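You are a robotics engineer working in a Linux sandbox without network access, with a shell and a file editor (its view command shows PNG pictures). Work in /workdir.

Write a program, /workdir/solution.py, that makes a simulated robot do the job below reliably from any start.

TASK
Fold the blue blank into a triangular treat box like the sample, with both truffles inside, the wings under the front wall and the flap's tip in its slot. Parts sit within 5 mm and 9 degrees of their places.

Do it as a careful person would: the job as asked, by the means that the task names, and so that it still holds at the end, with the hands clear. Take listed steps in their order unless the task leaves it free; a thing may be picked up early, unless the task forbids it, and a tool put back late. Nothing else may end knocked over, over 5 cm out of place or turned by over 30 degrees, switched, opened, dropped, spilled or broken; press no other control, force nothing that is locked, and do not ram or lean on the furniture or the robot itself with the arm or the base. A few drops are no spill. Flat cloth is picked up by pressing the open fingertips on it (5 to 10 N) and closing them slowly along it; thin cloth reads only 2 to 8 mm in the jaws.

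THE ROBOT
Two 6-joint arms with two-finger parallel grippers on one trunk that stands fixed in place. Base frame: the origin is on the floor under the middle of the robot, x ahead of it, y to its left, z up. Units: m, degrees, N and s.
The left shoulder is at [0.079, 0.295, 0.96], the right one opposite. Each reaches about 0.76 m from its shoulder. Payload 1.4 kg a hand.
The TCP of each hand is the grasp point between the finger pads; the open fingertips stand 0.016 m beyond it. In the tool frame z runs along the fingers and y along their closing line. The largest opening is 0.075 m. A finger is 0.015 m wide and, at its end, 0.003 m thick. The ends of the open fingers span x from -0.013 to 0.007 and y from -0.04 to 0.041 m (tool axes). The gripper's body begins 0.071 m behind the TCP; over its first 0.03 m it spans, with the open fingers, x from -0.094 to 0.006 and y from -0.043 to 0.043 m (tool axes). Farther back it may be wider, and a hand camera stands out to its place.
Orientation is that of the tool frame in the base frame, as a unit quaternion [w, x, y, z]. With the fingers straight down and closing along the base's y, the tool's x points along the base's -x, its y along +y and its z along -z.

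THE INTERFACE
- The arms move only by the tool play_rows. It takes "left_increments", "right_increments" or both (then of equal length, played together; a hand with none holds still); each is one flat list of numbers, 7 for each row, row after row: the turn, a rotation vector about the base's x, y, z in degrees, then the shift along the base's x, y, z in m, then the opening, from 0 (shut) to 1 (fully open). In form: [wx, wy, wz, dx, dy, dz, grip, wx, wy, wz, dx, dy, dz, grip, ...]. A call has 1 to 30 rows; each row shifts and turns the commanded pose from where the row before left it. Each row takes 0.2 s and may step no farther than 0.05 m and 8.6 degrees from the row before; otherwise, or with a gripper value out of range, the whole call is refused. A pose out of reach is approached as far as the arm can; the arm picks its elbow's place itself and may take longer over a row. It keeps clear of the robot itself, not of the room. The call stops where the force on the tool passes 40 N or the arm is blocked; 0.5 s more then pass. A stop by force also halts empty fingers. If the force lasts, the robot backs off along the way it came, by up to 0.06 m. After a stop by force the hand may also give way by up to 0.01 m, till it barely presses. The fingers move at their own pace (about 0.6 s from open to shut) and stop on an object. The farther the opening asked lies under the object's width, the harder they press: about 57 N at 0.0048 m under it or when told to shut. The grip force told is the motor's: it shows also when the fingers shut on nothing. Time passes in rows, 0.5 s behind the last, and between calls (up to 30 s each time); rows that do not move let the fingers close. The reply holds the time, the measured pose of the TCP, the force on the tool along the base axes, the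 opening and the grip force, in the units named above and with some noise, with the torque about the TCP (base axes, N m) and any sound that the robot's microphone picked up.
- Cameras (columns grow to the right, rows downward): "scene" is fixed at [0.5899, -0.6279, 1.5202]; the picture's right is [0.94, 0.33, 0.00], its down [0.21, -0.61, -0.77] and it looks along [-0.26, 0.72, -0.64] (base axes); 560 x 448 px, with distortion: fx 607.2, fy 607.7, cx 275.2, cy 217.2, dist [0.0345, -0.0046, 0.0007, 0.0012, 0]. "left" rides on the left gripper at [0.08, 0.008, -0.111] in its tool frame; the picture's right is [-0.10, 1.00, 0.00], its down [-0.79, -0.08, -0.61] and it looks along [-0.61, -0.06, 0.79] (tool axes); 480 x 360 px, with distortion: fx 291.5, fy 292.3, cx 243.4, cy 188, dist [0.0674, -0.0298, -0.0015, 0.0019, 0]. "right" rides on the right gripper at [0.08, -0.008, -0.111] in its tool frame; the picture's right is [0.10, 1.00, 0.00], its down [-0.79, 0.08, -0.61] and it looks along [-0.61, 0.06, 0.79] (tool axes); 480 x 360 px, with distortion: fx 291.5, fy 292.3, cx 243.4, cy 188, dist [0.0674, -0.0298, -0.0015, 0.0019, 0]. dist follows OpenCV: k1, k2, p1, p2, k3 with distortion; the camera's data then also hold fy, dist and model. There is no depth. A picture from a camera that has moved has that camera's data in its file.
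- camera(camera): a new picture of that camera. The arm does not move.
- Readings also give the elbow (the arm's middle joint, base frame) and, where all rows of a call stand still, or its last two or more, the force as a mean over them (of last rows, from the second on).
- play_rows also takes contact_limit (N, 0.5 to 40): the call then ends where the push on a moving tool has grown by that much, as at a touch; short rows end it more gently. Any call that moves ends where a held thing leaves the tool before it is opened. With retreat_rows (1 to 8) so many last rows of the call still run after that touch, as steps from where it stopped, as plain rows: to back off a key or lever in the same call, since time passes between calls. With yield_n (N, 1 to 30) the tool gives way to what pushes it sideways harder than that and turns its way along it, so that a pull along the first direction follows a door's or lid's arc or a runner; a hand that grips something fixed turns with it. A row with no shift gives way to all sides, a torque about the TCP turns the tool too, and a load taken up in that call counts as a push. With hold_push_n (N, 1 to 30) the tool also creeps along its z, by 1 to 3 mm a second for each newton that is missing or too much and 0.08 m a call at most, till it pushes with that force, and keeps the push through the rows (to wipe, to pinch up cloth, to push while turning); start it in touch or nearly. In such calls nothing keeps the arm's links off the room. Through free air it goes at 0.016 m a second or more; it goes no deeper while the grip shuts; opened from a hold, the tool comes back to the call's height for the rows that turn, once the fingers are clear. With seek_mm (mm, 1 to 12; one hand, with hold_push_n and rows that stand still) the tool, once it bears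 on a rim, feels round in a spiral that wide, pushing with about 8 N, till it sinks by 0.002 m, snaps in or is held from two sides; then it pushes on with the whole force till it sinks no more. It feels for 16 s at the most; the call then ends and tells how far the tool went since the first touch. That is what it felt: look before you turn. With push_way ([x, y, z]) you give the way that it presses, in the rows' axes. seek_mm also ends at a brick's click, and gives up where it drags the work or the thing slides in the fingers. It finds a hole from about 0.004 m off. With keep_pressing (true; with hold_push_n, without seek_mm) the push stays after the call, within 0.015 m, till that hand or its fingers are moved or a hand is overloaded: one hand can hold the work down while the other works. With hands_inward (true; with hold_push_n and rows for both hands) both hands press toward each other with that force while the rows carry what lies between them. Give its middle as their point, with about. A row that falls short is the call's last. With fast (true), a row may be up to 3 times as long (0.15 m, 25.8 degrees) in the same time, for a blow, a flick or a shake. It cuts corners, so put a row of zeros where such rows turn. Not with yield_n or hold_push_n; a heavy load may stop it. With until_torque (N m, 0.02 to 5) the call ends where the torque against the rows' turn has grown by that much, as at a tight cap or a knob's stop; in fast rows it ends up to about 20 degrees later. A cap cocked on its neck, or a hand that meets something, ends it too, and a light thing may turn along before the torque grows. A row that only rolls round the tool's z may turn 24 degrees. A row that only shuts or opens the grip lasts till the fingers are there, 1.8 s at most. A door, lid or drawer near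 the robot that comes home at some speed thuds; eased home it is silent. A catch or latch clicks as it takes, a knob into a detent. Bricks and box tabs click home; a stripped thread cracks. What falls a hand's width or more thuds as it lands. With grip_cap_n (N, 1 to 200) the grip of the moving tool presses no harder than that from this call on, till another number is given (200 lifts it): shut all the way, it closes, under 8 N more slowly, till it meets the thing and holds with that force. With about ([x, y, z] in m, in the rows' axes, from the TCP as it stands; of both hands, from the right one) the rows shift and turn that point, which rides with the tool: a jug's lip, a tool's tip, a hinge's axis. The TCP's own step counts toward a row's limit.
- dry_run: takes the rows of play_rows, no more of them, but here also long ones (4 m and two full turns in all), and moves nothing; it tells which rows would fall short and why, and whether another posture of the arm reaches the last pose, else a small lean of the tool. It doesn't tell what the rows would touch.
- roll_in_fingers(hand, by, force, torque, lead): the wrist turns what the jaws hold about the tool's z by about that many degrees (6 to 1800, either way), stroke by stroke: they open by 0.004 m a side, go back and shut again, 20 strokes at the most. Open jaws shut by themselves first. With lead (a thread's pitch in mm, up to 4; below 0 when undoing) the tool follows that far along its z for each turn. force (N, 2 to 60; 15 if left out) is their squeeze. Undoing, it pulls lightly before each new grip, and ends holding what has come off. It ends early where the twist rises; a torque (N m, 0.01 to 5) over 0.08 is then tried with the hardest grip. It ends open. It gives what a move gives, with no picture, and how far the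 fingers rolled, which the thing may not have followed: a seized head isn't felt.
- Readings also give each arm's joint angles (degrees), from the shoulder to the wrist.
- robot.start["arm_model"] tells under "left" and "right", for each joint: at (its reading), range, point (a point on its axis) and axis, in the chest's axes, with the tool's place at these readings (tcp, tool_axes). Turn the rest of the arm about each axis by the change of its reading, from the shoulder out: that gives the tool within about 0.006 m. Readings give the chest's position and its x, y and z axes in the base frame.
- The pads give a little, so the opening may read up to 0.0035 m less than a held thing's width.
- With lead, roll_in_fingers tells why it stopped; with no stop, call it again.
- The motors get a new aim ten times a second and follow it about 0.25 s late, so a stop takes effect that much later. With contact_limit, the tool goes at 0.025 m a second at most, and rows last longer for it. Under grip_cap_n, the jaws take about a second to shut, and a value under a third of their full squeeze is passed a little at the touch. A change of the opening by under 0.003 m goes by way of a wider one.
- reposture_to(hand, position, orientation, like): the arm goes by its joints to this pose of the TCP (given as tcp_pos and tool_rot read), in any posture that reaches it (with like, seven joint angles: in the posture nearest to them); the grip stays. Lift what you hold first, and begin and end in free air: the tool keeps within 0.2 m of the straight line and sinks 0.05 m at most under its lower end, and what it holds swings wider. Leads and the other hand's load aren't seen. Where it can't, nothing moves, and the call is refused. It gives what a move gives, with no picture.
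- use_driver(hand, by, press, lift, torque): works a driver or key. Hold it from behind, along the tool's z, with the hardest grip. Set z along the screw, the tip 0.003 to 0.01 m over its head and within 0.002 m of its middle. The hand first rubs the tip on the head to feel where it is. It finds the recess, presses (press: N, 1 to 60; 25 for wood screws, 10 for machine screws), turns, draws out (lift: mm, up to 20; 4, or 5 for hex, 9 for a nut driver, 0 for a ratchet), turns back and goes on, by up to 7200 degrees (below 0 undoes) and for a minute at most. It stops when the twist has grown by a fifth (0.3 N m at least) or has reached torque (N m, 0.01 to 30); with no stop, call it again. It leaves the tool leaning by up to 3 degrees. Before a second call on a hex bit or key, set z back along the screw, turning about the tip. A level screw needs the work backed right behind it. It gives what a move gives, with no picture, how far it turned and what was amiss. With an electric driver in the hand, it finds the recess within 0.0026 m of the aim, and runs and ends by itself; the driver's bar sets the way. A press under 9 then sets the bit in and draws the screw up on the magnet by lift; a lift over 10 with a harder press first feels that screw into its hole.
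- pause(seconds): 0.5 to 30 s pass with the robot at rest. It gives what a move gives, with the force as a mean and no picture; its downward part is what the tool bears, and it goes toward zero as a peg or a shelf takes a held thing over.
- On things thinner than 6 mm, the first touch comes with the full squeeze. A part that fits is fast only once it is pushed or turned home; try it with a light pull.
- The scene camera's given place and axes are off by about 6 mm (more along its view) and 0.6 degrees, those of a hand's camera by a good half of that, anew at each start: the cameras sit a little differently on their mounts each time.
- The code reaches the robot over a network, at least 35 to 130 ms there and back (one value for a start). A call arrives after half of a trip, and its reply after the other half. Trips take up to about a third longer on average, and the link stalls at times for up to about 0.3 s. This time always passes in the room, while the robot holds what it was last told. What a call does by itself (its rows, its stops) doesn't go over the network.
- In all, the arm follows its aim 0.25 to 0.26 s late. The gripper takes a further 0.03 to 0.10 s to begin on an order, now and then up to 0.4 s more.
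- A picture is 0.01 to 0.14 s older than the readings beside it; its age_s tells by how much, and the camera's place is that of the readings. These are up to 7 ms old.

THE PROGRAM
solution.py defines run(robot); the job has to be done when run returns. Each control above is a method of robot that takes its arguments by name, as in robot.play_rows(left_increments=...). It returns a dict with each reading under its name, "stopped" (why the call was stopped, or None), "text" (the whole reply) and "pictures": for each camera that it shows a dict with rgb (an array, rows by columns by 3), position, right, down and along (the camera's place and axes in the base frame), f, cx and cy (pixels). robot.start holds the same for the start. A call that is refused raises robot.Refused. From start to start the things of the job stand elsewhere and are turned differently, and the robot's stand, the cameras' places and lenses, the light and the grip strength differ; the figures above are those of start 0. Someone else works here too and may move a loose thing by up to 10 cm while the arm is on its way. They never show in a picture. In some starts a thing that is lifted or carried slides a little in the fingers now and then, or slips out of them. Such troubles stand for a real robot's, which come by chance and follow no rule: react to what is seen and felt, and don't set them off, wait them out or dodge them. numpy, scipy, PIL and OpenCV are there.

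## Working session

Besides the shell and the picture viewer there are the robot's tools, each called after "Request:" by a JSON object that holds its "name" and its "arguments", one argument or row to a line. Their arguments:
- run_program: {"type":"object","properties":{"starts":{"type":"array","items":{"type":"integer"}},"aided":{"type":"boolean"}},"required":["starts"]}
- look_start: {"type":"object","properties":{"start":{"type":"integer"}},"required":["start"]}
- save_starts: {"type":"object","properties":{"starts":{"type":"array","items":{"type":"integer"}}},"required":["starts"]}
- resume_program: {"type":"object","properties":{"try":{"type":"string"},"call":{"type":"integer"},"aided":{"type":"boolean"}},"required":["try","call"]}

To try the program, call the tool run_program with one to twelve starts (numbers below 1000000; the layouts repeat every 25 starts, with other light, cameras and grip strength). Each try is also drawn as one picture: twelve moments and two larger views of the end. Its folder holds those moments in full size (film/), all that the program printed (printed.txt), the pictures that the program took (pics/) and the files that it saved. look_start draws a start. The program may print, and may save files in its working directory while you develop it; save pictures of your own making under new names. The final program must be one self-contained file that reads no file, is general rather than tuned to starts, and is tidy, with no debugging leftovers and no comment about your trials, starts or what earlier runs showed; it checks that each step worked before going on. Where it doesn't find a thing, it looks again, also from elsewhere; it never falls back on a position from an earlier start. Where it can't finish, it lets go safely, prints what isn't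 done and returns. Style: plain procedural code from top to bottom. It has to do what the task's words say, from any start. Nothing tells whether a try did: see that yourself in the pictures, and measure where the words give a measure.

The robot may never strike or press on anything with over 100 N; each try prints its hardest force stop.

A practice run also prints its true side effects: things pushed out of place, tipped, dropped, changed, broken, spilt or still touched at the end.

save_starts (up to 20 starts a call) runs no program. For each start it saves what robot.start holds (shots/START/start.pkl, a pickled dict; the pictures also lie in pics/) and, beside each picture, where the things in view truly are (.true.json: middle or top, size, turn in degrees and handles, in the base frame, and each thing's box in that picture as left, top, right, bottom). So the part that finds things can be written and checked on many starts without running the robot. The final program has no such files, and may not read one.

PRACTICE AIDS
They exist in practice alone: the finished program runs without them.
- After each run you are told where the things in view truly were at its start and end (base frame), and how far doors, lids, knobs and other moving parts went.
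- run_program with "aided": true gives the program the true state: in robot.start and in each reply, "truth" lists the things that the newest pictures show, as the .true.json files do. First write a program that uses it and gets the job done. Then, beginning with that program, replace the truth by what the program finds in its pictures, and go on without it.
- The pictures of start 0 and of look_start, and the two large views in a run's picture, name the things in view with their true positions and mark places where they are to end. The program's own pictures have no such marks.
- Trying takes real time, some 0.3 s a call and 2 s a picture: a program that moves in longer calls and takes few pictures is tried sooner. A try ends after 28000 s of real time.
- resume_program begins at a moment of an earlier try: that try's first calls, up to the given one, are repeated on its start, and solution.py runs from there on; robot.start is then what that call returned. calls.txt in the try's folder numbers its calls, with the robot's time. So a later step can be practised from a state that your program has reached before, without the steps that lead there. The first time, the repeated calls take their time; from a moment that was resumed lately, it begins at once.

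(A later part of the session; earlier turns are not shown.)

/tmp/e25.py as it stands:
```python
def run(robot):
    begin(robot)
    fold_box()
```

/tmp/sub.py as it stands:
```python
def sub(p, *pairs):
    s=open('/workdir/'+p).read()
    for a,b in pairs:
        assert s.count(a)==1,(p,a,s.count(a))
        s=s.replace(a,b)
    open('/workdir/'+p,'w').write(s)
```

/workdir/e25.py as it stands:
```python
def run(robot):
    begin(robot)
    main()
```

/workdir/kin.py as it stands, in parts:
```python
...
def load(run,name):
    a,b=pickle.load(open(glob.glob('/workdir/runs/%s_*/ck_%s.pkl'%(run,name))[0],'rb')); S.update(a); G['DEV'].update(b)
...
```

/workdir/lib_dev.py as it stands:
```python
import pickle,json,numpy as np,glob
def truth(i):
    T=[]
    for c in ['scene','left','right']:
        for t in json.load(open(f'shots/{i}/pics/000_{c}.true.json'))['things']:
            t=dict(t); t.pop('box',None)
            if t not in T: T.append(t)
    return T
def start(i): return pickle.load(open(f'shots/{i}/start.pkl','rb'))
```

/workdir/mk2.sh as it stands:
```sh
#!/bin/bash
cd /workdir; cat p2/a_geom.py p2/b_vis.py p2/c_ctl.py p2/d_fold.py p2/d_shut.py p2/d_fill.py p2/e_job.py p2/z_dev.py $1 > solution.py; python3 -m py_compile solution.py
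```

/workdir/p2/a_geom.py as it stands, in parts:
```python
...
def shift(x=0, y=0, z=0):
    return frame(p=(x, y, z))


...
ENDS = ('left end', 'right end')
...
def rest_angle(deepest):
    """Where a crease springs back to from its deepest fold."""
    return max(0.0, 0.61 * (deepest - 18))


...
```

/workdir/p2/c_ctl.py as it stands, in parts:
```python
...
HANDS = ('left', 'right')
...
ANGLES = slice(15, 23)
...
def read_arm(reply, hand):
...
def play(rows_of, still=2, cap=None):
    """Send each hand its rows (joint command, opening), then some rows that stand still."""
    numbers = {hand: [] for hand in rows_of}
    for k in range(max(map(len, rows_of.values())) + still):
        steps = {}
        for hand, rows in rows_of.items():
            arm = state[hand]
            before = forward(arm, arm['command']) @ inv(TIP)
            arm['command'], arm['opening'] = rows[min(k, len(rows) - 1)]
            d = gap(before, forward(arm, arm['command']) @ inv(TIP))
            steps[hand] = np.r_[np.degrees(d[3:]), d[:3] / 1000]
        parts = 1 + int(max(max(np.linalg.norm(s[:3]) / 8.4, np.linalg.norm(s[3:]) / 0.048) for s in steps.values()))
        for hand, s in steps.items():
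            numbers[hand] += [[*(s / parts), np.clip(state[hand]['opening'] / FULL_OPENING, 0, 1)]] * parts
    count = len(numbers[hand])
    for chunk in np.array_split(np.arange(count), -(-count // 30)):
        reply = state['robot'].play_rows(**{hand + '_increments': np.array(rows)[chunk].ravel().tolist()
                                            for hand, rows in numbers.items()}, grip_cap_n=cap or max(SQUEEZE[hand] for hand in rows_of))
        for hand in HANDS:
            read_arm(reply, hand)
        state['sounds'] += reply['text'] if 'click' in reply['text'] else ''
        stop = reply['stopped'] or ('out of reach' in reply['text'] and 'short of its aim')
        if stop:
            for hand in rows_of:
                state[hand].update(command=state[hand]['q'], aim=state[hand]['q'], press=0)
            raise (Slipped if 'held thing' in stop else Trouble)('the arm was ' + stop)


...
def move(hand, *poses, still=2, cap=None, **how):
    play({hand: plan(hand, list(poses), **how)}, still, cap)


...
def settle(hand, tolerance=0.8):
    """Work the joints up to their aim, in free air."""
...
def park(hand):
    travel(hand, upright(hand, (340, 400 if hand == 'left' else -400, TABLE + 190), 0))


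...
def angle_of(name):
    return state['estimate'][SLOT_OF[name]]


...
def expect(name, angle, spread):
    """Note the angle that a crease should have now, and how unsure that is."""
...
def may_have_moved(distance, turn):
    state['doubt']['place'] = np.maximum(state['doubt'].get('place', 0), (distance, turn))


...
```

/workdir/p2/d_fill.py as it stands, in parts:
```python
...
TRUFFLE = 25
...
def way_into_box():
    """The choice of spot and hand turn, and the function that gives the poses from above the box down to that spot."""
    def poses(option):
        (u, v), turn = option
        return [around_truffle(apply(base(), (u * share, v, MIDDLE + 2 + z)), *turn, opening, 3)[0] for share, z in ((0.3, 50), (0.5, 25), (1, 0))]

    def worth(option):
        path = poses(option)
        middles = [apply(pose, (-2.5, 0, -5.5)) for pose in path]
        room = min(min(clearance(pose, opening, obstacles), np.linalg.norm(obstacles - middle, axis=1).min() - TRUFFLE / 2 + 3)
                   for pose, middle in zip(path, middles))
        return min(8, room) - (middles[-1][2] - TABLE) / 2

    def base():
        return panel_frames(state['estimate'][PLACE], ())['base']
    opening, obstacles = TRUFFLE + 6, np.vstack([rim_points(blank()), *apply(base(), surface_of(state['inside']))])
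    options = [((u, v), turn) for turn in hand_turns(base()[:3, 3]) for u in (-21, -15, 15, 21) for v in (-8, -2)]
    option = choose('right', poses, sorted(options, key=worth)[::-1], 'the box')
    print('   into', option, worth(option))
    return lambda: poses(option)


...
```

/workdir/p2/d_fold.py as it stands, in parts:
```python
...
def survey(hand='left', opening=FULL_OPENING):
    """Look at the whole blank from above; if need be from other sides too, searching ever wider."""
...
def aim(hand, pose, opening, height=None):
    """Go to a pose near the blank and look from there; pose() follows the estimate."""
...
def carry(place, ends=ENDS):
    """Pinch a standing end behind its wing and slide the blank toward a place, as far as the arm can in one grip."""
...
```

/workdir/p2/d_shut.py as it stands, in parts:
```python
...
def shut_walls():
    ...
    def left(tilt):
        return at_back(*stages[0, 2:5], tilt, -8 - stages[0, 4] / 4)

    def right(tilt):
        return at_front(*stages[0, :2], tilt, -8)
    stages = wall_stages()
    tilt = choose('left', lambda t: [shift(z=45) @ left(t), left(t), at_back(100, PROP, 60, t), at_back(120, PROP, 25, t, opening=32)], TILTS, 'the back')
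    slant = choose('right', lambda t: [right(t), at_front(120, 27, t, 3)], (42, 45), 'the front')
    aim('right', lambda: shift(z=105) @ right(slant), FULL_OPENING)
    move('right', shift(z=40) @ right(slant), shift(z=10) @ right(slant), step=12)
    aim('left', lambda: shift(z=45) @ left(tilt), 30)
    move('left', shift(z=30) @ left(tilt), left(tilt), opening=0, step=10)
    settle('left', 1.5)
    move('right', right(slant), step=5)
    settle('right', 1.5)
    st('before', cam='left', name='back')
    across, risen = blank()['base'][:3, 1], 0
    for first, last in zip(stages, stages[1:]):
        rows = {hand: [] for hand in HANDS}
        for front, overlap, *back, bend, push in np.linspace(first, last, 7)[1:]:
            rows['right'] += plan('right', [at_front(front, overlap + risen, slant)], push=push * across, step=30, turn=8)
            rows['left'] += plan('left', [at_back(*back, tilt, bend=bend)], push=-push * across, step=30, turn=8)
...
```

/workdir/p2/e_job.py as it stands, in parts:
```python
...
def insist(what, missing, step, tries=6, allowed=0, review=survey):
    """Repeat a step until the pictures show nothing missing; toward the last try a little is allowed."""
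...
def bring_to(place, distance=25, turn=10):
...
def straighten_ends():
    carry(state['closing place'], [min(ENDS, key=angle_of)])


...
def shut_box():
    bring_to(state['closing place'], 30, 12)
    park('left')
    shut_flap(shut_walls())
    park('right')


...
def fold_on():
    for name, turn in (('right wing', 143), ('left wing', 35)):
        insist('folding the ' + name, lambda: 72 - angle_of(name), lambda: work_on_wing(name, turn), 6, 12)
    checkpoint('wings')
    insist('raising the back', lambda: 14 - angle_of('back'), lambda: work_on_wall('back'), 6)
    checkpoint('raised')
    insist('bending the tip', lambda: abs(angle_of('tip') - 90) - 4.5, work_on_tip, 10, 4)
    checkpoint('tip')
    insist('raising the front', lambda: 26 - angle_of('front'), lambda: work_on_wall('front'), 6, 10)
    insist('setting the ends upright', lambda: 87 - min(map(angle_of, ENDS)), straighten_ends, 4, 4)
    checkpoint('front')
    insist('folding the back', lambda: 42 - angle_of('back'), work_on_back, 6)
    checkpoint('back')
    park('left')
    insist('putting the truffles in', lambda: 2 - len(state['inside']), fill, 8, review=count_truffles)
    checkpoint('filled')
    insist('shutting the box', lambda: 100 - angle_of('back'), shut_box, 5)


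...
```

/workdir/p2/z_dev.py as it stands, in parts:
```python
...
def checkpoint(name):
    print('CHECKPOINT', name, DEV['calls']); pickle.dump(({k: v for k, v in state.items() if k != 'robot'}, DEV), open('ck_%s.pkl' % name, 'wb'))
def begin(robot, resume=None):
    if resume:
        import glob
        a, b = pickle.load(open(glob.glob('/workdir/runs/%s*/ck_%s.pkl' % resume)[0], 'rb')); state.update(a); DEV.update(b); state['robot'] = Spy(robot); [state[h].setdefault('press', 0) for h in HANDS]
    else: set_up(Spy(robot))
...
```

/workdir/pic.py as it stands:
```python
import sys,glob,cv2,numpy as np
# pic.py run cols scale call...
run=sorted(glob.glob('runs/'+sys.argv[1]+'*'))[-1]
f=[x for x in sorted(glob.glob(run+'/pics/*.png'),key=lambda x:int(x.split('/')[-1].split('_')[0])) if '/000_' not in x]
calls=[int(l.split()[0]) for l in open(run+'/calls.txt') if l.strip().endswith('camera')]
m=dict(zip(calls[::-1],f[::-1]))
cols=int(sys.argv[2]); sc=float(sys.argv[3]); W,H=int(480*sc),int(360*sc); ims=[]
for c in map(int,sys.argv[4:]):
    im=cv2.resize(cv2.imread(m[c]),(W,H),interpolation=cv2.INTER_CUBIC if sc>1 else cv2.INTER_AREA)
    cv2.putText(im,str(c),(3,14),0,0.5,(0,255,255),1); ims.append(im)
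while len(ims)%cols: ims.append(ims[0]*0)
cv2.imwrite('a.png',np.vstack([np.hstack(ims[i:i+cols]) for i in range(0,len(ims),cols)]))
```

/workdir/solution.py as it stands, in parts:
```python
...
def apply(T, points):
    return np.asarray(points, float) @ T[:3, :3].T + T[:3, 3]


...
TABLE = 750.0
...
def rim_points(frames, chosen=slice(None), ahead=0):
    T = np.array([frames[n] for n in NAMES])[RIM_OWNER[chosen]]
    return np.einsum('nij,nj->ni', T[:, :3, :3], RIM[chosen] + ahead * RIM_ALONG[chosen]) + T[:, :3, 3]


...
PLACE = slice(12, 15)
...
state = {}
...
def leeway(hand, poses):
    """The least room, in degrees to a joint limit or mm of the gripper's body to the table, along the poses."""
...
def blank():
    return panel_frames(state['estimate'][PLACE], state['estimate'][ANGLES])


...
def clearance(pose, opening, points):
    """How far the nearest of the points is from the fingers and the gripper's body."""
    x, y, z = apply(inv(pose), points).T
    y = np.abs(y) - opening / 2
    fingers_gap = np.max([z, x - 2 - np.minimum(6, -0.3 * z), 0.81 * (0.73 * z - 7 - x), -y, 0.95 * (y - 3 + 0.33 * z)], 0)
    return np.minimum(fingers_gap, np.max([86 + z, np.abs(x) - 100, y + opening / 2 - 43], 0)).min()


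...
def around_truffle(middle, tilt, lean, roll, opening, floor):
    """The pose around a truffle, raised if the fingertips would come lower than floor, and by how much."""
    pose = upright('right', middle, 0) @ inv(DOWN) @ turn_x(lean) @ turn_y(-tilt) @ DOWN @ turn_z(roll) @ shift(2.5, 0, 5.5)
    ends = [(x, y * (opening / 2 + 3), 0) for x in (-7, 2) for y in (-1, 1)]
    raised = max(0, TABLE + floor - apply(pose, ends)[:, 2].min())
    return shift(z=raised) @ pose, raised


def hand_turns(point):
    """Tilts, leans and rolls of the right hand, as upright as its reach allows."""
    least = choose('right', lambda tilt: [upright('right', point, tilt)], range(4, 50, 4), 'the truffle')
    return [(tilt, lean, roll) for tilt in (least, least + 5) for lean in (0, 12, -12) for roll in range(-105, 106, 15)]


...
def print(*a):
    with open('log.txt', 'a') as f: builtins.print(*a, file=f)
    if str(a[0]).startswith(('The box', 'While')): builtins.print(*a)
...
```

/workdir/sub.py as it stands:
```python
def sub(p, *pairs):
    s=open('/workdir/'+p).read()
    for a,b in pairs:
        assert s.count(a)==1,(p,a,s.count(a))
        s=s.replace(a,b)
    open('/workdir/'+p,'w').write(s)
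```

```bash
cd /workdir; cut -c1-200 runs/082_start15/log.txt | head -60
```

```text
Lr 555 True 121/131 b2.2  j [-1.   0.2 -0.2] [487 167 -21] T 497 155 -23  ERR flap+6
Ll 558 True 95/107 b7.9 x2 j [-1.3  1.9  0.5] [487 166 -21] T 497 155 -23  ERR flap+5
  before 565 w 0.0 f 41.7 F [-2.2  0.8  0.2] tip [88.6  0.3 71.8] T 497 155 -23 
  pushed L [ 7.1  1.5 88.1] [ 8.9  0.  96.2] R [56.9 -0.  14.5] 567 w 74.7 f 0.0 F [-5.7 -4.8  1.5] tip [62.  -2.7  9. ] T 501 154 -25 t1 front=35 back=89 flap=-6
  pushed L [-5.1  3.3 61.1] [-3.6  0.  69.9] R [47.2 -0.  24.8] 569 w 74.7 f 0.2 F [-6.1 -4.6  1.3] tip [49.9 -1.3 22.6] T 501 157 -23 t1 front=46 back=102
  pushed L [-11.9   0.7  49.3] [-7.7  0.  44.4] R [24.1 -0.  32.9] 571 w 74.7 f 0.0 F [-5.9 -7.2  2.7] tip [22.3 -0.9 36. ] T 506 166 -24 front=64 back=121
  pushed L [-15.1   0.4  48.2] [-11.1   0.   34.3] R [-0.6 -0.  32.7] 573 w 74.7 f 0.0 F [-6.8 -7.1  0.6] tip [-1.5 -3.2 33.3] T 505 163 -23 front=87
  pushed L [-26.2   0.7  41.9] [-17.4   0.   31.6] R [-14.4  -0.   30.7] 575 w 74.5 f 0.1 F [-7.7 -8.1  2.8] tip [-17.5  -2.5  36.9] T 499 150 -23 front=120 Rwing=94 Lwing=88
  spread 577 w 57.8 f 0.1 F [8.4 5.3 0.6] tip [-40.5   0.9  55.3] T 498 153 -20 t1 flap=30
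  flap 579 w 33.3 f 0.0 F [6.9 3.2 1.3] tip [-39.4  -1.1  44.5] T 498 151 -23 front=119 flap=104 Rwing=92 Lwing=87
   !! 580 heard: click
  home 581 w 30.0 f 0.0 F [8.  2.  1.9] tip [-32.9  -2.3  41.3] T 501 155 -24 flap=118
  home 582 w 30.0 f 0.0 F [8.  2.  1.9] tip [-32.9  -2.3  41.3] T 501 155 -24 
  home 583 w 30.0 f 0.0 F [8.  2.  1.9] tip [-32.9  -2.3  41.3] T 501 155 -24 
  home 584 w 30.0 f 0.0 F [8.  2.  1.9] tip [-32.9  -2.3  41.3] T 501 155 -24 
  home 585 w 30.0 f 0.0 F [8.  2.  1.9] tip [-32.9  -2.3  41.3] T 501 155 -24 
Ll 591 True 69/73 b2.4  j [-1.8 -8.1 -0.4] [492 171 -23] T 503 158 -25  ERR front-17 flap+9
```

```bash
cd /workdir; grep -E 'Rend[=+-]|CHECK' runs/081_start15/log.txt | sed -E 's/ +/ /g; s/ F \[[^]]*\]//; s/ j \[[^]]*\]//' | cut -c1-130 | sed -n '3,40p'; cat mock2.py | tail -25
```

```text
Ll 60 True 161/162 b1.6 [527 143 55] T 538 145 55 Rend=0 
 leaned 88 w 52.7 f 0.0 tip [12.8 -7.2 17.8] T 538 150 60 Rend=23 Rwing=2
 pinched 156 w 0.5 f 54.2 tip [22.4 -1.5 32.7] T 514 167 64 Rend=50
 folded 158 w 0.5 f 53.7 tip [-39.9 0.8 25. ] T 513 162 64 Rend=142 Rwing=-1
Ll 162 True 97/99 b1.8 [502 171 64] T 515 171 65 Rend=76 ERR back+6
 scooped 188 w 30.5 f 0.0 tip [-40. 3.8 4. ] T 517 175 65 Rend=155
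Ll 192 True 138/138 b0.9 [503 172 65] T 516 174 65 Rend=85 ERR back+4
 scooped 216 w 34.3 f 0.9 tip [-45.3 0.1 2.4] T 517 178 65 Rend=167 Rwing=-6
Ll 220 True 114/115 b1.1 [503 172 65] T 516 175 65 Rend=92 Rwing=-0 
CHECKPOINT ends 220
 rolled 158 246 w 0.5 f 53.9 tip [-18.5 11.2 -9.1] T 480 170 104 t3 back=3 Rend=90 Rwing=129
 back 249 w 0.3 f 54.5 tip [-2.2 8.3 22.5] T 496 157 115 t1 back=1 Rend=105 Rwing=79
Ll 252 True 117/120 b1.9 [480 153 116] T 494 156 117 Rend=92 Rwing=68 ERR flap-5
 rolled 158 265 w 0.3 f 51.8 tip [-17.8 9.8 -3.4] T 490 151 115 t2 Rend=74 Rwing=153
 back 268 w 0.3 f 52.2 tip [-2.4 7. 20. ] T 496 154 119 Rend=99 Rwing=92
Ll 271 True 119/121 b1.1 [480 152 120] T 494 153 120 Rend=92 Rwing=82 ERR flap-4
CHECKPOINT wings 306
CHECKPOINT raised 337
CHECKPOINT tip 422
CHECKPOINT front 439
CHECKPOINT back 487
 down 547 w 24.3 f 5.3 tip [18.6 2.2 27.2] T 493 159 -26 Rend=85
 released 549 w 32.3 f 0.0 tip [18.9 -0.4 18.9] T 497 155 -23 Rend=82
CHECKPOINT filled 552
Ll 601 True 76/81 b2.4 x2 [485 60 9] T 486 111 5 ERR front+56 back-36 flap+37 Rend+10
Ll 603 True 66/85 b16.0 x2 [500 63 3] T 486 111 5 ERR front+51 back-36 flap+41 Rend+10
Ll 615 False 29/53 b11.0 x2 [500 63 3] T 486 111 5 ERR front+55 back-36 flap+41 Rend+10
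Ll 617 False 26/95 b12.5 x2 [500 63 3] T 486 111 5 ERR front+55 back-36 flap+41 Rend+10
Ll 619 False 34/73 b12.1 x2 [500 63 3] T 486 111 5 ERR front+55 back-36 flap+41 Rend+10
Ll 621 True 70/93 b8.4 x2 [492 109 11] T 486 111 5 ERR front+44 back-28 flap+41 Rend+22 Lend+16
Ll 623 False 14/54 b13.3 x2 [492 109 11] T 486 111 5 ERR front+44 back-28 flap+41 Rend+22 Lend+16
Ll 628 False 35/91 b13.7 x2 [492 109 11] T 486 111 5 ERR front+44 back-28 flap+41 Rend+22 Lend+16
Ll 630 False 44/144 b16.1 x2 [492 109 11] T 486 111 5 ERR front+44 back-28 flap+41 Rend+22 Lend+16
Ll 632 False 76/145 b13.3 x2 [492 109 11] T 486 111 5 ERR front+44 back-28 flap+41 Rend+22 Lend+16
Ll 634 False 63/80 b12.3 x2 [492 109 11] T 486 111 5 ERR front+44 back-28 flap+41 Rend+22 Lend+16
Ll 636 True 95/104 b7.7 x2 [501 139 187] T 486 111 5 ERR front+36 back-15 flap+44 Rend+19
    for h,rows in rows_of.items():
        bump(h,rows)
        a=S[h]; a['command'],a['opening']=rows[-1]; a['q']=a['aim'].copy(); a['width']=a['opening']; a['squeeze']=9; a['torque']=np.zeros(3); a['force']=0; a['width']+=10*(cap==5)
def look(h): S['doubt']={}; S[h]['seen']=True; S[h]['picture']=0; return True
G['loose_truffles']=lambda near,radius,floor=4:[np.array([*(S['home']+d),764.]) for d in ((-60,-230),(-55,-280))]
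G['truffles_in_view']=lambda p,h:[G['apply'](G['blank']()['base'],(u,0,11)) for u in (15,-15)[:S.get('n',0)]]
G['holds_truffle']=lambda:S['right']['opening']==0 and S.get('held')==S.get('n',0)+1
_pick=G['pick_truffle']; _count=G['count_truffles']
def pick(): S['held']=S.get('n',0)+1; _pick()
def count(): S['n']=S.get('held',0); _count()
G.update(pick_truffle=pick,count_truffles=count,check_pinch=lambda n:0,print=lambda *a,**k:None if str(a[0]).startswith('   ') else print('<<',*a,[f.name for f in __import__('traceback').extract_tb(sys.exc_info()[2])][-5:] if sys.exc_info()[2] else '',S['estimate'][12:15].round(),'>>',end=' '))
ch=G['choose']
def choose(h,f,o,what):
    r=ch(h,f,o,what)
    if what not in ('a pose','a view','the truffle') and (len(sys.argv)<3 or what in __import__('os').environ.get('W','').split(',')): print('%s:%s'%(what.replace('the ','')[:9],str(r).replace(' ','')),end=' ')
    return r
G.update(play=play,look=look,checkpoint=lambda n:None,st=lambda *a,**k:None,choose=choose)
class R:
    Refused=RuntimeError
    def camera(s,camera): return {'pictures':s.start['pictures']}
for i in map(int,sys.argv[1:] or [17]):
    things(i); r=R(); r.start=start(i); S.clear(); G['DEV']['calls']=0; print('\n#',i,end=' ')
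    try: g['run'](r); print('OK',G['DEV']['calls'],' '.join('%s/%s:%d'%(*k,v) for k,v in BUMP.items() if k[0]!='pick_truffle'),end='')
    except G['Trouble'] as e: print('TROUBLE',e,S['estimate'][12:15],[f.name+':'+f.line[:30] for f in __import__('traceback').extract_tb(e.__traceback__)[2:-1]],end='')
print()
```

```bash
cd /workdir; sed -n '/CHECKPOINT back/,/CHECKPOINT filled/p' runs/081_start15/log.txt | grep -v truffle | cut -c1-170; python pic.py 081_start15 3 0.8 544 547 549 2>&1 | tail -1; grep -E '^(54[0-9]) ' runs/081_start15/forces.txt | cut -c1-150; grep -h -E '^  (down|released|over) [0-9]+ w (2|3)' runs/081*/log.txt | sed -E 's/ +/ /g' | cut -c1-120 | grep -E 'down|=' 
```

```text
CHECKPOINT back 487
   into ((15, -8), (40, 0, -105)) -4.046035029620839
  around 502 w 39.0 f 0.0 F [4.5 1.  0.5] tip [ 149.6 -221.5    7.5] T 492 158 -27 
  gripped 504 w 24.3 f 5.4 F [4.5 2.3 0.2] tip [ 150.  -221.6    7.4] T 492 158 -27 
Lr 508 True 140/152 b3.3  j [-0.6 -0.4  1.9] [483 171 -24] T 492 158 -27  ERR flap+7
  over 514 w 24.0 f 5.4 F [-4.7 -4.2  0.3] tip [11.2 -5.4 32. ] T 492 158 -27 
  down 516 w 24.3 f 5.0 F [-5.2 -5.5  2.6] tip [19.4 -6.3 14.8] T 492 159 -26 Lend=97
  released 518 w 32.3 f 0.1 F [-1.1 -0.3  0.5] tip [18.7 -5.7 15.7] T 492 159 -26 Lend=94
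Lr 521 True 144/160 b1.4  j [-1.   0.2 -0.8] [483 170 -25] T 492 159 -26  ERR flap+6
   inside [array([14.5, -3.2, 11.5])] 0
   into ((15, -8), (45, 12, -15)) -7.816261685256799
  around 534 w 38.7 f 0.1 F [-0.5 -0.6  2.6] tip [ 162.1 -277.9    8.9] T 492 159 -26 
  gripped 536 w 24.3 f 5.2 F [-1.3  1.1  3.4] tip [ 162.3 -278.3    8.5] T 492 159 -26 
Lr 539 True 67/79 b1.5  j [ 1.7 -0.8  0.2] [483 170 -24] T 492 159 -26  ERR flap+6
  over 545 w 24.3 f 5.2 F [ 3.8  4.6 -3.3] tip [ 9.6 -7.1 27.6] T 492 159 -26 
  down 547 w 24.3 f 5.3 F [-6.1 -4.5  3.7] tip [18.6  2.2 27.2] T 493 159 -26 Rend=85
  released 549 w 32.3 f 0.0 F [-3.6 -3.   1.7] tip [18.9 -0.4 18.9] T 497 155 -23 Rend=82
Lr 552 True 152/167 b7.9 x2 j [-10.3   4.2  -0.8] [487 167 -21] T 497 155 -23  ERR flap+6
   inside [array([15. , -0.5, 11.5]), array([10. , 28.8, 11.5])] 0
CHECKPOINT filled 552
KeyError: 544
540 r F [0.9 1.4 2.2] q [42.7 60.8 65.3 10.1 78.6 -9.3] p [496.3 137.8 791.1] w 0.0243 
541 r F [ 5.   5.1 -0.1] q [43.1 60.6 65.8  9.7 78.8 -9.2] p [493.2 140.1 790.5] w 0.0243 
542 r F [6.  7.1 0.2] q [42.8 60.4 66.4  9.5 78.6 -9.2] p [493.5 136.7 789.3] w 0.0243 
543 r F [ 2.   0.8 -2.9] q [43.1 60.4 66.3  9.6 78.6 -9.2] p [491.4 139.2 789.9] w 0.0243 
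544 r F [ 3.8  4.6 -3.3] q [42.8 60.4 66.3  9.3 78.6 -9.2] p [494.6 137.5 790.6] w 0.0243 
546 r F [-6.1 -4.5  3.7] q [42.3 61.5 66.2  5.2 78.7 -9.2] p [506.4 141.6 789.5] w 0.0243 
548 r F [-3.6 -3.   1.7] q [42.2 62.2 66.2  5.2 78.7 -9.2] p [505.6 139.3 781.3] w 0.0323 
 down 451 w 24.1 f 5.7 F [-3.7 -3.3 2.1] tip [17.8 0.1 14.1] T 435 195 -26 
 down 511 w 24.4 f 3.1 F [ 0.2 -0.8 1.4] tip [-14. -3.9 13.6] T 435 195 -26 
 down 453 w 24.4 f 5.9 F [-4.1 -6.3 1.6] tip [17.8 -3.7 14.1] T 456 180 -19 
 down 487 w 24.4 f 2.0 F [1.2 1.8 2. ] tip [-14.9 4.4 22.8] T 456 180 -19 
 down 516 w 24.3 f 5.0 F [-5.2 -5.5 2.6] tip [19.4 -6.3 14.8] T 492 159 -26 Lend=97
 released 518 w 32.3 f 0.1 F [-1.1 -0.3 0.5] tip [18.7 -5.7 15.7] T 492 159 -26 Lend=94
 down 547 w 24.3 f 5.3 F [-6.1 -4.5 3.7] tip [18.6 2.2 27.2] T 493 159 -26 Rend=85
 released 549 w 32.3 f 0.0 F [-3.6 -3. 1.7] tip [18.9 -0.4 18.9] T 497 155 -23 Rend=82
 down 414 w 24.3 f 5.0 F [-6.2 -4. 2.8] tip [20.7 -5.7 12.3] T 470 69 -28 
 down 441 w 24.3 f 4.3 F [ 0.1 -0.1 2. ] tip [-15.3 -2.9 18.4] T 470 69 -28 
 down 525 w 24.5 f 2.3 F [1.3 0.4 2.1] tip [-14.9 2.3 14.7] T 497 38 -24 
 down 554 w 24.5 f 4.6 F [-7.7 -6.3 3.1] tip [21.2 -5.3 13.8] T 497 38 -24 
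 down 429 w 24.4 f 5.7 F [-3.6 -4.5 2.4] tip [21.7 -4. 18. ] T 488 147 -26 
 down 460 w 24.1 f 5.8 F [ 0.3 -0.1 2.6] tip [-15.7 1.8 13.3] T 488 147 -26 
 down 418 w 24.0 f 5.1 F [-5.4 -6.8 3.6] tip [17.7 0.1 15.1] T 454 168 -26 
 down 448 w 24.4 f 4.5 F [ 0.9 -1.5 3. ] tip [-19.2 -0.4 13.2] T 454 168 -26 
 down 438 w 23.8 f 5.9 F [-6.3 -6.7 1.5] tip [20.4 0.3 19.6] T 449 181 -26 
 down 469 w 24.5 f 4.8 F [ 1.3 -0.4 2.3] tip [-16.7 2.7 20.3] T 449 181 -26 
```

```bash
cd /workdir; ./mk2.sh e25.py; cat > opts.py <<'E'
import pickle,sys,numpy as np,glob
G={}; exec(open('solution.py').read(),G); globals().update({k:v for k,v in G.items() if k!='print'})
for run in sys.argv[1:]:
  for f in sorted(glob.glob('runs/%s*/ck_back.pkl'%run)):
    a,b=pickle.load(open(f,'rb')); state.clear(); state.update(a)
    base=blank()['base']; opening=31
    obst=rim_points(blank())
    print(f[5:16],state['estimate'][PLACE].round(),'tilt',hand_turns(base[:3,3])[0][0],end=' ')
    def poses(option):
        (u, v), turn = option
        return [around_truffle(apply(base, (u * share, v, 12 + z)), *turn, opening, 3)[0] for share, z in ((0.3, 50), (0.5, 25), (1, 0))]
    def worth(option):
        path = poses(option)
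        middles = [apply(pose, (-2.5, 0, -5.5)) for pose in path]
        room = min(min(clearance(pose, opening, obst), np.linalg.norm(obst - middle, axis=1).min() - 9.5) for pose, middle in zip(path, middles))
        return min(8, room) - (middles[-1][2] - TABLE-12) / 2, room
    for u in (-15,-9,0,15):
        o=sorted([((u,v),t) for t in hand_turns(base[:3,3]) for v in (-8,-2)],key=worth)[::-1]
        for x in o:
            if leeway('right',poses(x))>=10: print('| %d %d %s %.0f %.0f'%(*x[0],str(x[1]).replace(' ',''),*worth(x)),end=' '); break
        else: print('| none',end=' ')
    print()
E
python opts.py 081 076
```

```text
081_start13 [439. 191. -26.] tilt 36 | -15 -8 (36,12,75) -0 3 | -9 -2 (36,12,75) 4 8 | 0 -8 (36,0,75) 5 9 | 15 -2 (36,0,-90) 4 7 
081_start14 [438. 183. -19.] tilt 36 | -15 -2 (36,12,60) 0 4 | -9 -2 (36,12,60) 3 6 | 0 -8 (36,0,75) 5 9 | 15 -8 (36,0,-105) 2 6 
081_start15 [483. 170. -25.] tilt 40 | -15 -2 (40,12,60) -2 2 | -9 -2 (40,12,75) 2 5 | 0 -8 (40,0,75) 4 10 | 15 -8 (40,0,-105) 2 6 
081_start16 [464.  80. -27.] tilt 20 | -15 -8 (20,12,60) 3 5 | -9 -2 (20,0,60) 6 7 | 0 -2 (20,-12,60) 7 8 | 15 -8 (20,0,-105) 5 6 
081_start18 [492.  37. -24.] tilt 20 | -15 -2 (20,12,45) 4 6 | -9 -2 (20,12,60) 6 8 | 0 -2 (20,-12,60) 7 8 | 15 -8 (20,0,-105) 4 5 
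081_start20 [482. 145. -26.] tilt 36 | -15 -2 (36,12,60) -1 3 | -9 -8 (36,12,75) 4 7 | 0 -8 (36,0,60) 5 8 | 15 -8 (36,0,-105) 3 6 
081_start21 [446. 172. -24.] tilt 32 | -15 -2 (32,12,60) 1 4 | -9 -8 (32,12,75) 5 8 | 0 -8 (32,0,60) 5 8 | 15 -2 (32,0,-90) 3 6 
081_start22 [449. 185. -25.] tilt 36 | -15 -2 (36,12,60) 0 4 | -9 -8 (36,12,75) 4 8 | 0 -8 (36,0,60) 5 8 | 15 -2 (36,0,-90) 1 5 
076_start11 [469. 140. -26.] tilt 32 | -15 -2 (32,12,60) 1 4 | -9 -8 (32,12,75) 4 7 | 0 -2 (32,-12,75) 5 8 | 15 -8 (32,0,-105) 3 6 
076_start12 [480. 173. -28.] tilt 40 | -15 -8 (40,12,75) -2 2 | -9 -2 (40,12,75) 3 7 | 0 -2 (40,0,75) 4 8 | 15 -8 (40,0,-105) 1 5 
076_start5/ [445. 148. -25.] tilt 28 | -15 -2 (28,12,60) 3 5 | -9 -8 (33,12,75) 4 7 | 0 -2 (28,-12,75) 6 9 | 15 -8 (28,0,-105) 3 5 
076_start6/ [482.  96. -32.] tilt 28 | -15 -2 (28,12,60) 2 5 | -9 -2 (28,12,75) 3 6 | 0 -2 (28,-12,75) 6 9 | 15 -8 (28,0,-90) 5 8 
076_start7/ [472.  82. -26.] tilt 24 | -15 -8 (24,12,60) 3 5 | -9 -8 (24,12,60) 6 8 | 0 -2 (24,-12,60) 7 9 | 15 -8 (24,0,-105) 5 7 
076_start9/ [464.   8. -33.] tilt 12 | -15 -2 (12,0,45) 6 6 | -9 -8 (12,0,60) 8 8 | 0 -8 (12,-12,60) 8 8 | 15 -2 (12,0,-105) 6 6 
```

```bash
cd /workdir; python - <<'E'
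from sub import sub
sub('p2/d_fill.py',
('''        room = min(min(clearance(pose, opening, obstacles), np.linalg.norm(obstacles - middle, axis=1).min() - TRUFFLE / 2 + 3)
                   for pose, middle in zip(path, middles))
        return min(8, room) - (middles[-1][2] - TABLE) / 2
''','''        room = [clearance(pose, opening, obstacles) for pose in path]
        room += [np.linalg.norm(obstacles - middle, axis=1).min() - TRUFFLE / 2 + 3 for middle in middles]
        room += [np.linalg.norm(other[:2] - option[0]) - TRUFFLE + 6 for other in state['inside']]
        return min(8, *room) - (middles[-1][2] - TABLE) / 2
'''),
("for u in (-21, -15, 15, 21)","for u in (-21, -15, -10, 15, 21)"))
E
./mk2.sh e25.py; python mock2.py $(seq 0 24) q 2>&1 | tail -5 | cut -c1-150; W=box python mock2.py $(seq 0 24) 2>&1 | cut -c1-200
```

```text
# 24 << The box is shut with both truffles inside.  [449.  99. -26.] >> OK 209 Traceback (most recent call last):
  File "/workdir/mock2.py", line 45, in <module>
    for i in map(int,sys.argv[1:] or [17]):
             ~~~^^^^^^^^^^^^^^^^^^^^^^^^^^
ValueError: invalid literal for int() with base 10: 'q'

# 0 << The box is shut with both truffles inside.  [440. 170. -26.] >> OK 216 lift/truffle dish:1
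# 1 << The box is shut with both truffles inside.  [480.  81. -26.] >> OK 206 
# 2 << The box is shut with both truffles inside.  [458. 159. -26.] >> OK 219 
# 3 << The box is shut with both truffles inside.  [458.  96. -26.] >> OK 209 raise_wall/finished sam:9 turn_tip/finished sam:6
# 4 << The box is shut with both truffles inside.  [480.  90. -26.] >> OK 209 
# 5 << The box is shut with both truffles inside.  [455. 147. -26.] >> OK 213 
# 6 << folding the ends: the right end is out of reach ['insist', 'work_on_ends', 'fold', 'choose', 'choose'] [535.  75.  48.] >> << The box is shut with both truffles inside.  [480.  84. -26.] >> OK 
# 7 << The box is shut with both truffles inside.  [458.  90. -26.] >> OK 209 
# 8 << The box is shut with both truffles inside.  [480. 126. -26.] >> OK 206 
# 9 << The box is shut with both truffles inside.  [458.   6. -26.] >> OK 230 
# 10 << The box is shut with both truffles inside.  [443. 168. -26.] >> OK 213 
# 11 << The box is shut with both truffles inside.  [479. 156. -26.] >> OK 220 
# 12 << The box is shut with both truffles inside.  [480. 185. -26.] >> OK 226 
# 13 << The box is shut with both truffles inside.  [440. 200. -26.] >> OK 213 
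# 14 << The box is shut with both truffles inside.  [458. 173. -26.] >> OK 213 shut_walls/truffle dish:5
# 15 << The box is shut with both truffles inside.  [480. 150. -26.] >> OK 220 
# 16 << The box is shut with both truffles inside.  [476.  66. -26.] >> OK 216 push_flat/truffle dish:-4
# 17 << The box is shut with both truffles inside.  [415. 105. -26.] >> OK 209 raise_wall/finished sam:4 turn_tip/finished sam:2
# 18 << The box is shut with both truffles inside.  [479.  36. -26.] >> OK 221 turn_tip/finished sam:8
# 19 << The box is shut with both truffles inside.  [455.  54. -26.] >> OK 216 
# 20 << The box is shut with both truffles inside.  [480. 156. -26.] >> OK 223 turn_tip/finished sam:4 sweep_back/finished sam:6
# 21 << The box is shut with both truffles inside.  [446. 170. -26.] >> OK 216 
# 22 << The box is shut with both truffles inside.  [443. 185. -26.] >> OK 219 
# 23 << The box is shut with both truffles inside.  [449. 168. -26.] >> OK 216 
# 24 << The box is shut with both truffles inside.  [449.  99. -26.] >> OK 209 
```

```bash
cd /workdir; grep -E '^(58[8-9]|59[0-5]) ' runs/081_start15/forces.txt | cut -c1-120; cat > e35.py <<'E'
def run(robot):
    begin(robot,('081_start15','filled'))
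    for h in HANDS:
        read_arm(robot.start, h); state[h].update(command=state[h]['q'], aim=state[h]['q'], press=0, opening=state[h]['width'])
    expect('front', rest_angle(120), 15)
    expect('back', rest_angle(130), 15)
    state['doubt']['flap'] = 30
    may_have_moved(15, 8)
    park('right'); survey()
    insist('shutting the box', lambda: 100 - angle_of('back'), shut_box, 5)
E
./mk2.sh e35.py
```

```text
588 l F [-1.4  2.9 14.2] q [ 9.8 44.1 81.6 39.  64.5 -4.1] p [496.5 154.7 826.3] w 0.016 
590 l F [-7.   3.4  5.5] q [ 7.7 45.4 80.9 39.  63.4 -4.3] p [501.8 167.7 821.1] w 0.05 
590 r F [-2.8 -5.1  2.5] q [ 41.3  59.   62.7  20.5  73.  -20.6] p [488.2 120.6 805. ] w 0.0747 
591 l F [ 0.  -0.9 -3. ] q [ 5.4 41.3 79.6 47.7 61.9 -8.9] p [488.4 187.3 855.8] w 0.05 
592 r F [ 5.3  5.4 -0.8] q [ 40.2  50.7  72.1  18.3  71.3 -21.6] p [478.3 102.9 834.8] w 0.0747 
593 r F [ 5.6 -1.7  0.8] q [-21.7  15.2  89.8  75.2  89.2  -1.2] p [ 336.3 -408.2  969.1] w 0.0747 
594 l F [-8.8  3.4 -0.8] q [18.8 42.2 73.6 54.  89.3  2.4] p [478.7 153.5 858.5] w 0.075 
```

Request:
{"name": "resume_program", "arguments": {
  "try": "runs/081_start15",
  "call": 592,
  "aided": true
}}

```text
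start 15: the program ran to its end; ended at 1051 s after 100 calls; force stops 0; side effects: none; picture: runs/083_start15/film.png
truly, at the start (base frame, m): blue box blank middle [0.554, 0.16, 0.751], turned 37.0 degrees; gold truffle middle [0.533, -0.103, 0.764], turned -104.0 degrees; gold truffle middle [0.52, -0.159, 0.764], turned -104.0 degrees; blue box blank tip middle [0.459, 0.284, 0.751], turned to 0.0 degrees (shut 90.0, open 0.0); blue box blank flap middle [0.478, 0.259, 0.751], turned to 0.0 degrees (shut 120.0, open 0.0); blue box blank back middle [0.51, 0.217, 0.751], turned to 0.0 degrees (shut 120.0, open 0.0); blue box blank left end middle [0.498, 0.118, 0.751], turned to 0.0 degrees (shut 90.0, open 0.0); blue box blank left wing middle [0.504, 0.089, 0.751], turned to 0.0 degrees (shut 90.0, open 0.0); blue box blank right end middle [0.608, 0.202, 0.751], turned to 0.0 degrees (shut 90.0, open 0.0); blue box blank front middle [0.595, 0.105, 0.751], turned to 0.0 degrees (shut 120.0, open 0.0); ruler middle [0.52, -0.53, 0.751], turned -10.0 degrees; blue box blank right wing middle [0.635, 0.189, 0.751], turned to 0.0 degrees (shut 90.0, open 0.0); finished sample box middle [0.586, 0.443, 0.782], turned -67.0 degrees; truffle dish middle [0.526, -0.131, 0.754], turned -104.0 degrees
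truly, at the end (base frame, m): blue box blank middle [0.496, 0.152, 0.751], turned -38.0 degrees; blue box blank flap middle [0.49, 0.144, 0.798], turned to 121.3 degrees (shut 120.0, open 0.0); blue box blank front middle [0.485, 0.138, 0.78], turned to 121.1 degrees (shut 120.0, open 0.0); blue box blank back middle [0.506, 0.165, 0.782], turned to 120.3 degrees (shut 120.0, open 0.0); blue box blank right wing middle [0.521, 0.112, 0.779], turned to 97.3 degrees (shut 90.0, open 0.0); blue box blank left wing middle [0.45, 0.168, 0.779], turned to 97.1 degrees (shut 90.0, open 0.0); blue box blank right end middle [0.538, 0.119, 0.77], turned to 80.4 degrees (shut 90.0, open 0.0); truffle dish middle [0.526, -0.131, 0.754], turned -104.0 degrees; base of the mint box middle [0.773, 0.143, 0.774], turned to -0.0 degrees (shut 0.0, open 19.0); ruler middle [0.52, -0.53, 0.751], turned -10.0 degrees; right side of the mint box middle [0.777, 0.108, 0.766], turned to 0.0 degrees (shut 0.0, open 19.0); front of the mint box middle [0.796, 0.121, 0.78], turned to -0.0 degrees (shut 0.0, open 19.0); right front gusset of the mint box middle [0.797, 0.095, 0.767], turned to 0.0 degrees (shut 0.0, open -90.0); right back gusset of the mint box middle [0.793, 0.098, 0.75], turned to -0.1 degrees (shut 0.0, open 90.0); lid flap of the mint box middle [0.809, 0.117, 0.77], turned to -0.0 degrees (shut 0.0, open 130.0); taped front base flap of the blue box middle [0.799, 0.211, 0.77], turned to 0.1 degrees (shut 90.0, open 0.0)
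truly, parts that move: blue box blank tip turns from 90 (shut) to 0 (open) degrees: 0 at the start, 0 to 95 on the way, 95 at the end; blue box blank flap turns from 120 (shut) to 0 (open) degrees: 0 at the start, -12.1 to 121.3 on the way, 121.3 at the end; blue box blank back turns from 120 (shut) to 0 (open) degrees: 0 at the start, 0 to 122.8 on the way, 120.3 at the end; blue box blank left end turns from 90 (shut) to 0 (open) degrees: 0 at the start, 0 to 97.2 on the way, 75.6 at the end; blue box blank left wing turns from 90 (shut) to 0 (open) degrees: 0 at the start, 0 to 97.9 on the way, 97.1 at the end; blue box blank right end turns from 90 (shut) to 0 (open) degrees: 0 at the start, 0 to 82 on the way, 80.4 at the end; blue box blank front turns from 120 (shut) to 0 (open) degrees: 0 at the start, 0 to 121.3 on the way, 121.1 at the end; blue box blank right wing turns from 90 (shut) to 0 (open) degrees: 0 at the start, 0 to 98.9 on the way, 97.3 at the end
```

```bash
cd /workdir; cut -c1-200 runs/083_start15/log.txt | head -60
```

```text
Ll 555 True 153/154 b8.5  j [-2.9 -3.  -0.3] [490 170 -18] T 499 158 -20 front=67 back=71 flap=22 
Lr 558 True 95/99 b7.1  j [-0.8 -1.4  1. ] [491 171 -18] T 499 158 -20  
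Ll 561 False 21/21 b8.9 x2 j [0. 0. 0.] [491 171 -18] T 499 158 -20  
shutting the box: the blank is not where it was
Ll 568 True 157/157 b1.0  j [-0.1 -0.8 -0.7] [492 171 -18] T 499 158 -20  
Ll 570 True 124/127 b1.7  j [ 0.4 -1.6  2. ] [493 172 -18] T 499 158 -20  
  around 574 w 23.8 f 0.1 F [ 0.8 -0.8 -1.8] tip [ -2.4 -12.   31.5] T 504 157 -27 back=57
  pinched 576 w 0.5 f 54.2 F [ 0.4 -0.4 -0.5] tip [ -1.9 -11.3  31.7] T 503 163 -21 Lend=92
   !! 578 left hand out of reach, approached as far as the arm can: row 1 (row 1: the arm can't take that pose from this posture; short by 0.0 m and 3.0 degrees)
shutting the box: the arm was short of its aim
Ll 583 True 147/148 b1.5  j [  0.4 -24.7  -0.8] [489 160 -46] T 498 150 -48 back=56 Lend=79 ERR Lend+11
Ll 585 True 148/148 b1.8 x2 j [ 1.4 -2.9  1.1] [489 161 -46] T 498 150 -48  
  around 590 w 27.2 f 0.0 F [ 6.2 -0.6 -0.5] tip [ 8.1 -9.8 31. ] T 498 150 -48 
  pinched 592 w 0.3 f 54.4 F [-7.7  1.8  1. ] tip [ 4.3 -6.9 30.6] T 494 153 -47 Lend=91 Rwing=80
Ll 596 True 94/102 b0.9  j [-13.5   1.6  -1.8] [487 145 -34] T 497 136 -35 Lend=87 
Ll 598 True 184/184 b2.2  j [-1.   0.7 -0.6] [487 145 -34] T 497 136 -35  
Ll 600 True 129/129 b1.4  j [ 0.8 -1.4  1.6] [487 145 -34] T 497 136 -35  
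  around 604 w 24.0 f 0.1 F [ 1.6 -1.   0. ] tip [  1.9 -11.6  32.5] T 497 136 -35 
  pinched 606 w 0.3 f 53.6 F [ 0.6 -0.1  2.4] tip [  2.3 -11.1  32. ] T 498 135 -35 
Ll 610 True 95/95 b1.0  j [-15.8   0.7  -1. ] [489 146 -33] T 501 137 -33 Lend=74 
Ll 612 True 189/191 b2.1  j [-1.9 -0.4 -0.4] [490 146 -33] T 501 137 -33  
Lr 615 True 88/98 b4.6  j [-1.6 -5.4  0.7] [492 150 -32] T 501 137 -33  
Ll 618 True 25/25 b8.4 x2 j [-0.4  1.5  1.5] [493 149 -32] T 501 135 -34  
  before 627 w 0.0 f 40.1 F [2.  1.7 0.8] tip [53.6 -2.3 40.8] T 501 135 -34 
  pushed L [27.8 -3.5 34.5] [30.9  0.  39.5] R [20.7 -0.  34. ] 629 w 74.7 f 0.0 F [-5.4 -6.4  0.8] tip [22.7 -1.5 32.5] T 506 141 -35 t1 front=71 back=64
  pushed L [ 2.2 -4.2 39.2] [ 3.9  0.  44.9] R [ 2.4 -0.  36.2] 631 w 74.7 f 0.2 F [-6.5 -6.3  1.2] tip [ 1.8 -2.3 35.5] T 504 138 -34 t1 front=94 back=97
  pushed L [-10.4  -5.   31. ] [-7.2  0.  35.3] R [-9.5 -0.  33.6] 633 w 74.7 f 0.0 F [-5.6 -6.8  1.9] tip [-12.2  -1.1  35.2] T 506 138 -34 front=110 back=121 Rend=80 Rwing=88 Lwing=89
  pushed L [-14.2  -5.7  30.1] [-17.4   0.   31.6] R [-13.8  -0.   29.8] 635 w 74.7 f 0.4 F [-8.4 -8.5  2.8] tip [-15.3   1.2  33.6] T 505 137 -35 front=116 back=123 Rwing=91 Lwing=94
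  spread 637 w 58.3 f 0.0 F [ 6.4  4.4 -2. ] tip [-39.9 -12.9  57. ] T 505 131 -35 front=121 back=120 flap=29 Rwing=99 Lwing=98
  flap 639 w 35.2 f 1.2 F [6.1 0.4 1.4] tip [-41.7 -25.   52.3] T 505 132 -35 front=119 flap=75 Rwing=93 Lwing=96
  home 641 w 29.7 f 0.0 F [ 5.   0.4 -0.3] tip [-37.6 -25.6  48.9] T 506 133 -35 flap=97
   !! 642 heard: click
  home 643 w 27.0 f 0.0 F [ 2.4 -1.3  0.3] tip [-31.4 -25.5  51.1] T 507 132 -35 front=121 flap=121 tip=95 Rwing=98 Lwing=97
  home 644 w 27.0 f 0.0 F [ 2.4 -1.3  0.3] tip [-31.4 -25.5  51.1] T 507 132 -35 
  home 645 w 27.0 f 0.0 F [ 2.4 -1.3  0.3] tip [-31.4 -25.5  51.1] T 507 132 -35 
  home 646 w 27.0 f 0.0 F [ 2.4 -1.3  0.3] tip [-31.4 -25.5  51.1] T 507 132 -35 
Ll 652 True 61/61 b8.2  j [ 10.2 -10.2  -1.8] [495 159 -35] T 496 152 -38  ERR front-28 flap+7 Rwing-12 Lwing-11
```

```bash
cd /workdir; python - <<'E'
from sub import sub
sub('p2/c_ctl.py',("""('out of reach' in reply['text'] and 'short of its aim')""","""'out of reach' in reply['text'] and max(map(off_aim, rows_of)) > 12 and 'short of its aim'"""))
sub('p2/d_shut.py',("aim('left', lambda: shift(z=45) @ left(tilt), 30)\n    move('left', shift(z=30) @ left(tilt), left(tilt), opening=0, step=10)\n    settle('left', 1.5)\n    move('right', right(slant), step=5)",
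"aim('left', lambda: shift(z=45) @ left(tilt) @ shift(z=8 - stages[0, 4]), 30)\n    move('left', shift(z=30) @ left(tilt), left(tilt), opening=0, step=10)\n    settle('left', 1.5)\n    move('right', right(slant), step=5)"))
sub('p2/e_job.py',
("carry(state['closing place'], [min(ENDS, key=angle_of)])","carry(state['estimate'][PLACE].copy(), [min(ENDS, key=angle_of)])"),
("bring_to(state['closing place'], 30, 12)","bring_to(state['closing place'], 90, 36)"),
("""    checkpoint('filled')
""","""    checkpoint('filled')
    insist('setting the ends upright', lambda: 85 - min(map(angle_of, ENDS)), straighten_ends, 3, 4)
"""))
E
cat > e35.py <<'E'
def run(robot):
    begin(robot,('081_start15','filled'))
    print(state['estimate'][ANGLES])
    insist('setting the ends upright', lambda: 87 - min(map(angle_of, ENDS)), straighten_ends, 3, 4)
    print(state['estimate'][ANGLES])
    insist('shutting the box', lambda: 100 - angle_of('back'), shut_box, 5)
E
./mk2.sh e35.py
```

```text
(no output)
```

Request:
{"name": "resume_program", "arguments": {
  "try": "runs/081_start15",
  "call": 552,
  "aided": true
}}

```text
start 15: the program ran to its end; ended at 917 s after 53 calls; force stops 0; side effects: none; picture: runs/084_start15/film.png
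truly, at the start (base frame, m): blue box blank middle [0.554, 0.16, 0.751], turned 37.0 degrees; gold truffle middle [0.533, -0.103, 0.764], turned -104.0 degrees; gold truffle middle [0.52, -0.159, 0.764], turned -104.0 degrees; blue box blank tip middle [0.459, 0.284, 0.751], turned to 0.0 degrees (shut 90.0, open 0.0); blue box blank flap middle [0.478, 0.259, 0.751], turned to 0.0 degrees (shut 120.0, open 0.0); blue box blank back middle [0.51, 0.217, 0.751], turned to 0.0 degrees (shut 120.0, open 0.0); blue box blank left end middle [0.498, 0.118, 0.751], turned to 0.0 degrees (shut 90.0, open 0.0); blue box blank left wing middle [0.504, 0.089, 0.751], turned to 0.0 degrees (shut 90.0, open 0.0); blue box blank right end middle [0.608, 0.202, 0.751], turned to 0.0 degrees (shut 90.0, open 0.0); blue box blank front middle [0.595, 0.105, 0.751], turned to 0.0 degrees (shut 120.0, open 0.0); ruler middle [0.52, -0.53, 0.751], turned -10.0 degrees; blue box blank right wing middle [0.635, 0.189, 0.751], turned to 0.0 degrees (shut 90.0, open 0.0); finished sample box middle [0.586, 0.443, 0.782], turned -67.0 degrees; truffle dish middle [0.526, -0.131, 0.754], turned -104.0 degrees
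truly, at the end (base frame, m): blue box blank middle [0.507, 0.159, 0.751], turned -26.0 degrees; blue box blank flap middle [0.503, 0.15, 0.799], turned to 117.6 degrees (shut 120.0, open 0.0); blue box blank front middle [0.499, 0.143, 0.78], turned to 119.3 degrees (shut 120.0, open 0.0); blue box blank back middle [0.514, 0.174, 0.782], turned to 120.5 degrees (shut 120.0, open 0.0); blue box blank left end middle [0.463, 0.181, 0.77], turned to 93.8 degrees (shut 90.0, open 0.0); blue box blank right wing middle [0.539, 0.125, 0.779], turned to 92.2 degrees (shut 90.0, open 0.0); blue box blank right end middle [0.555, 0.137, 0.77], turned to 82.5 degrees (shut 90.0, open 0.0); base of the mint box middle [0.773, 0.143, 0.774], turned to -0.0 degrees (shut 0.0, open 19.0); ruler middle [0.52, -0.53, 0.751], turned -10.0 degrees; truffle dish middle [0.526, -0.131, 0.754], turned -104.0 degrees; right side of the mint box middle [0.777, 0.108, 0.766], turned to 0.0 degrees (shut 0.0, open 19.0); finished sample box middle [0.586, 0.443, 0.782], turned -67.0 degrees; front of the mint box middle [0.796, 0.121, 0.78], turned to -0.0 degrees (shut 0.0, open 19.0); right front gusset of the mint box middle [0.797, 0.095, 0.767], turned to 0.0 degrees (shut 0.0, open -90.0); right back gusset of the mint box middle [0.793, 0.098, 0.75], turned to -0.1 degrees (shut 0.0, open 90.0); taped front base flap of the blue box middle [0.799, 0.211, 0.77], turned to 0.1 degrees (shut 90.0, open 0.0)
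truly, parts that move: blue box blank tip turns from 90 (shut) to 0 (open) degrees: 0 at the start, 0 to 92.6 on the way, 92.6 at the end; blue box blank flap turns from 120 (shut) to 0 (open) degrees: 0 at the start, -8.5 to 117.6 on the way, 117.6 at the end; blue box blank back turns from 120 (shut) to 0 (open) degrees: 0 at the start, 0 to 120.6 on the way, 120.5 at the end; blue box blank left end turns from 90 (shut) to 0 (open) degrees: 0 at the start, 0 to 94 on the way, 93.8 at the end; blue box blank left wing turns from 90 (shut) to 0 (open) degrees: 0 at the start, 0 to 87.9 on the way, 86.7 at the end; blue box blank right end turns from 90 (shut) to 0 (open) degrees: 0 at the start, 0 to 82.5 on the way, 82.5 at the end; blue box blank front turns from 120 (shut) to 0 (open) degrees: 0 at the start, 0 to 120.4 on the way, 119.3 at the end; blue box blank right wing turns from 90 (shut) to 0 (open) degrees: 0 at the start, 0 to 93.6 on the way, 92.2 at the end
```

```bash
cd /workdir; cut -c1-180 runs/084_start15/log.txt | grep -v -E 'pushed|home' | head -40
```

```text
[31.2 52.6 -2.5 88.4 83.2 94.6 82.7 84.2]
setting the ends upright: the blank's next place is out of reach
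Ll 555 True 186/186 b8.4  j [-1.   0.9  0.8] [487 166 -21] T 497 155 -23  
setting the ends upright: the blank's next place is out of reach
Ll 558 True 186/187 b0.6  j [-0.1 -0.9  0.3] [488 167 -21] T 497 155 -23  
setting the ends upright: the blank's next place is out of reach
Ll 561 True 183/183 b0.5  j [ 0.5 -1.6  0.1] [488 169 -21] T 497 155 -23  
[33.2 52.5 -7.7 88.8 83.1 93.8 82.5 82.4]
Lr 564 True 121/128 b8.8  j [-0.3  2.4  0.6] [487 168 -21] T 497 155 -23  
Ll 567 True 102/103 b1.9  j [-2.   1.6 -0.5] [488 168 -21] T 497 155 -23  
  before 577 w 0.0 f 41.6 F [ 8.1  0.8 -0.7] tip [87.8 -3.  71.7] T 497 155 -23 
  spread 589 w 58.0 f 0.1 F [ 7.3  4.3 -1.1] tip [-43.6   0.2  59.6] T 498 154 -23 front=120 flap=24 Rwing=94 Lwing=88
  flap 591 w 33.8 f 0.1 F [7.5 3.4 2. ] tip [-38.7  -4.7  52. ] T 503 155 -24 front=117 flap=78 Rwing=91 Lwing=86
   !! 596 heard: click
Ll 605 True 78/83 b2.0  j [-5.3 -9.5 -0.8] [496 173 -24] T 507 159 -26  ERR front-20 flap+10
```

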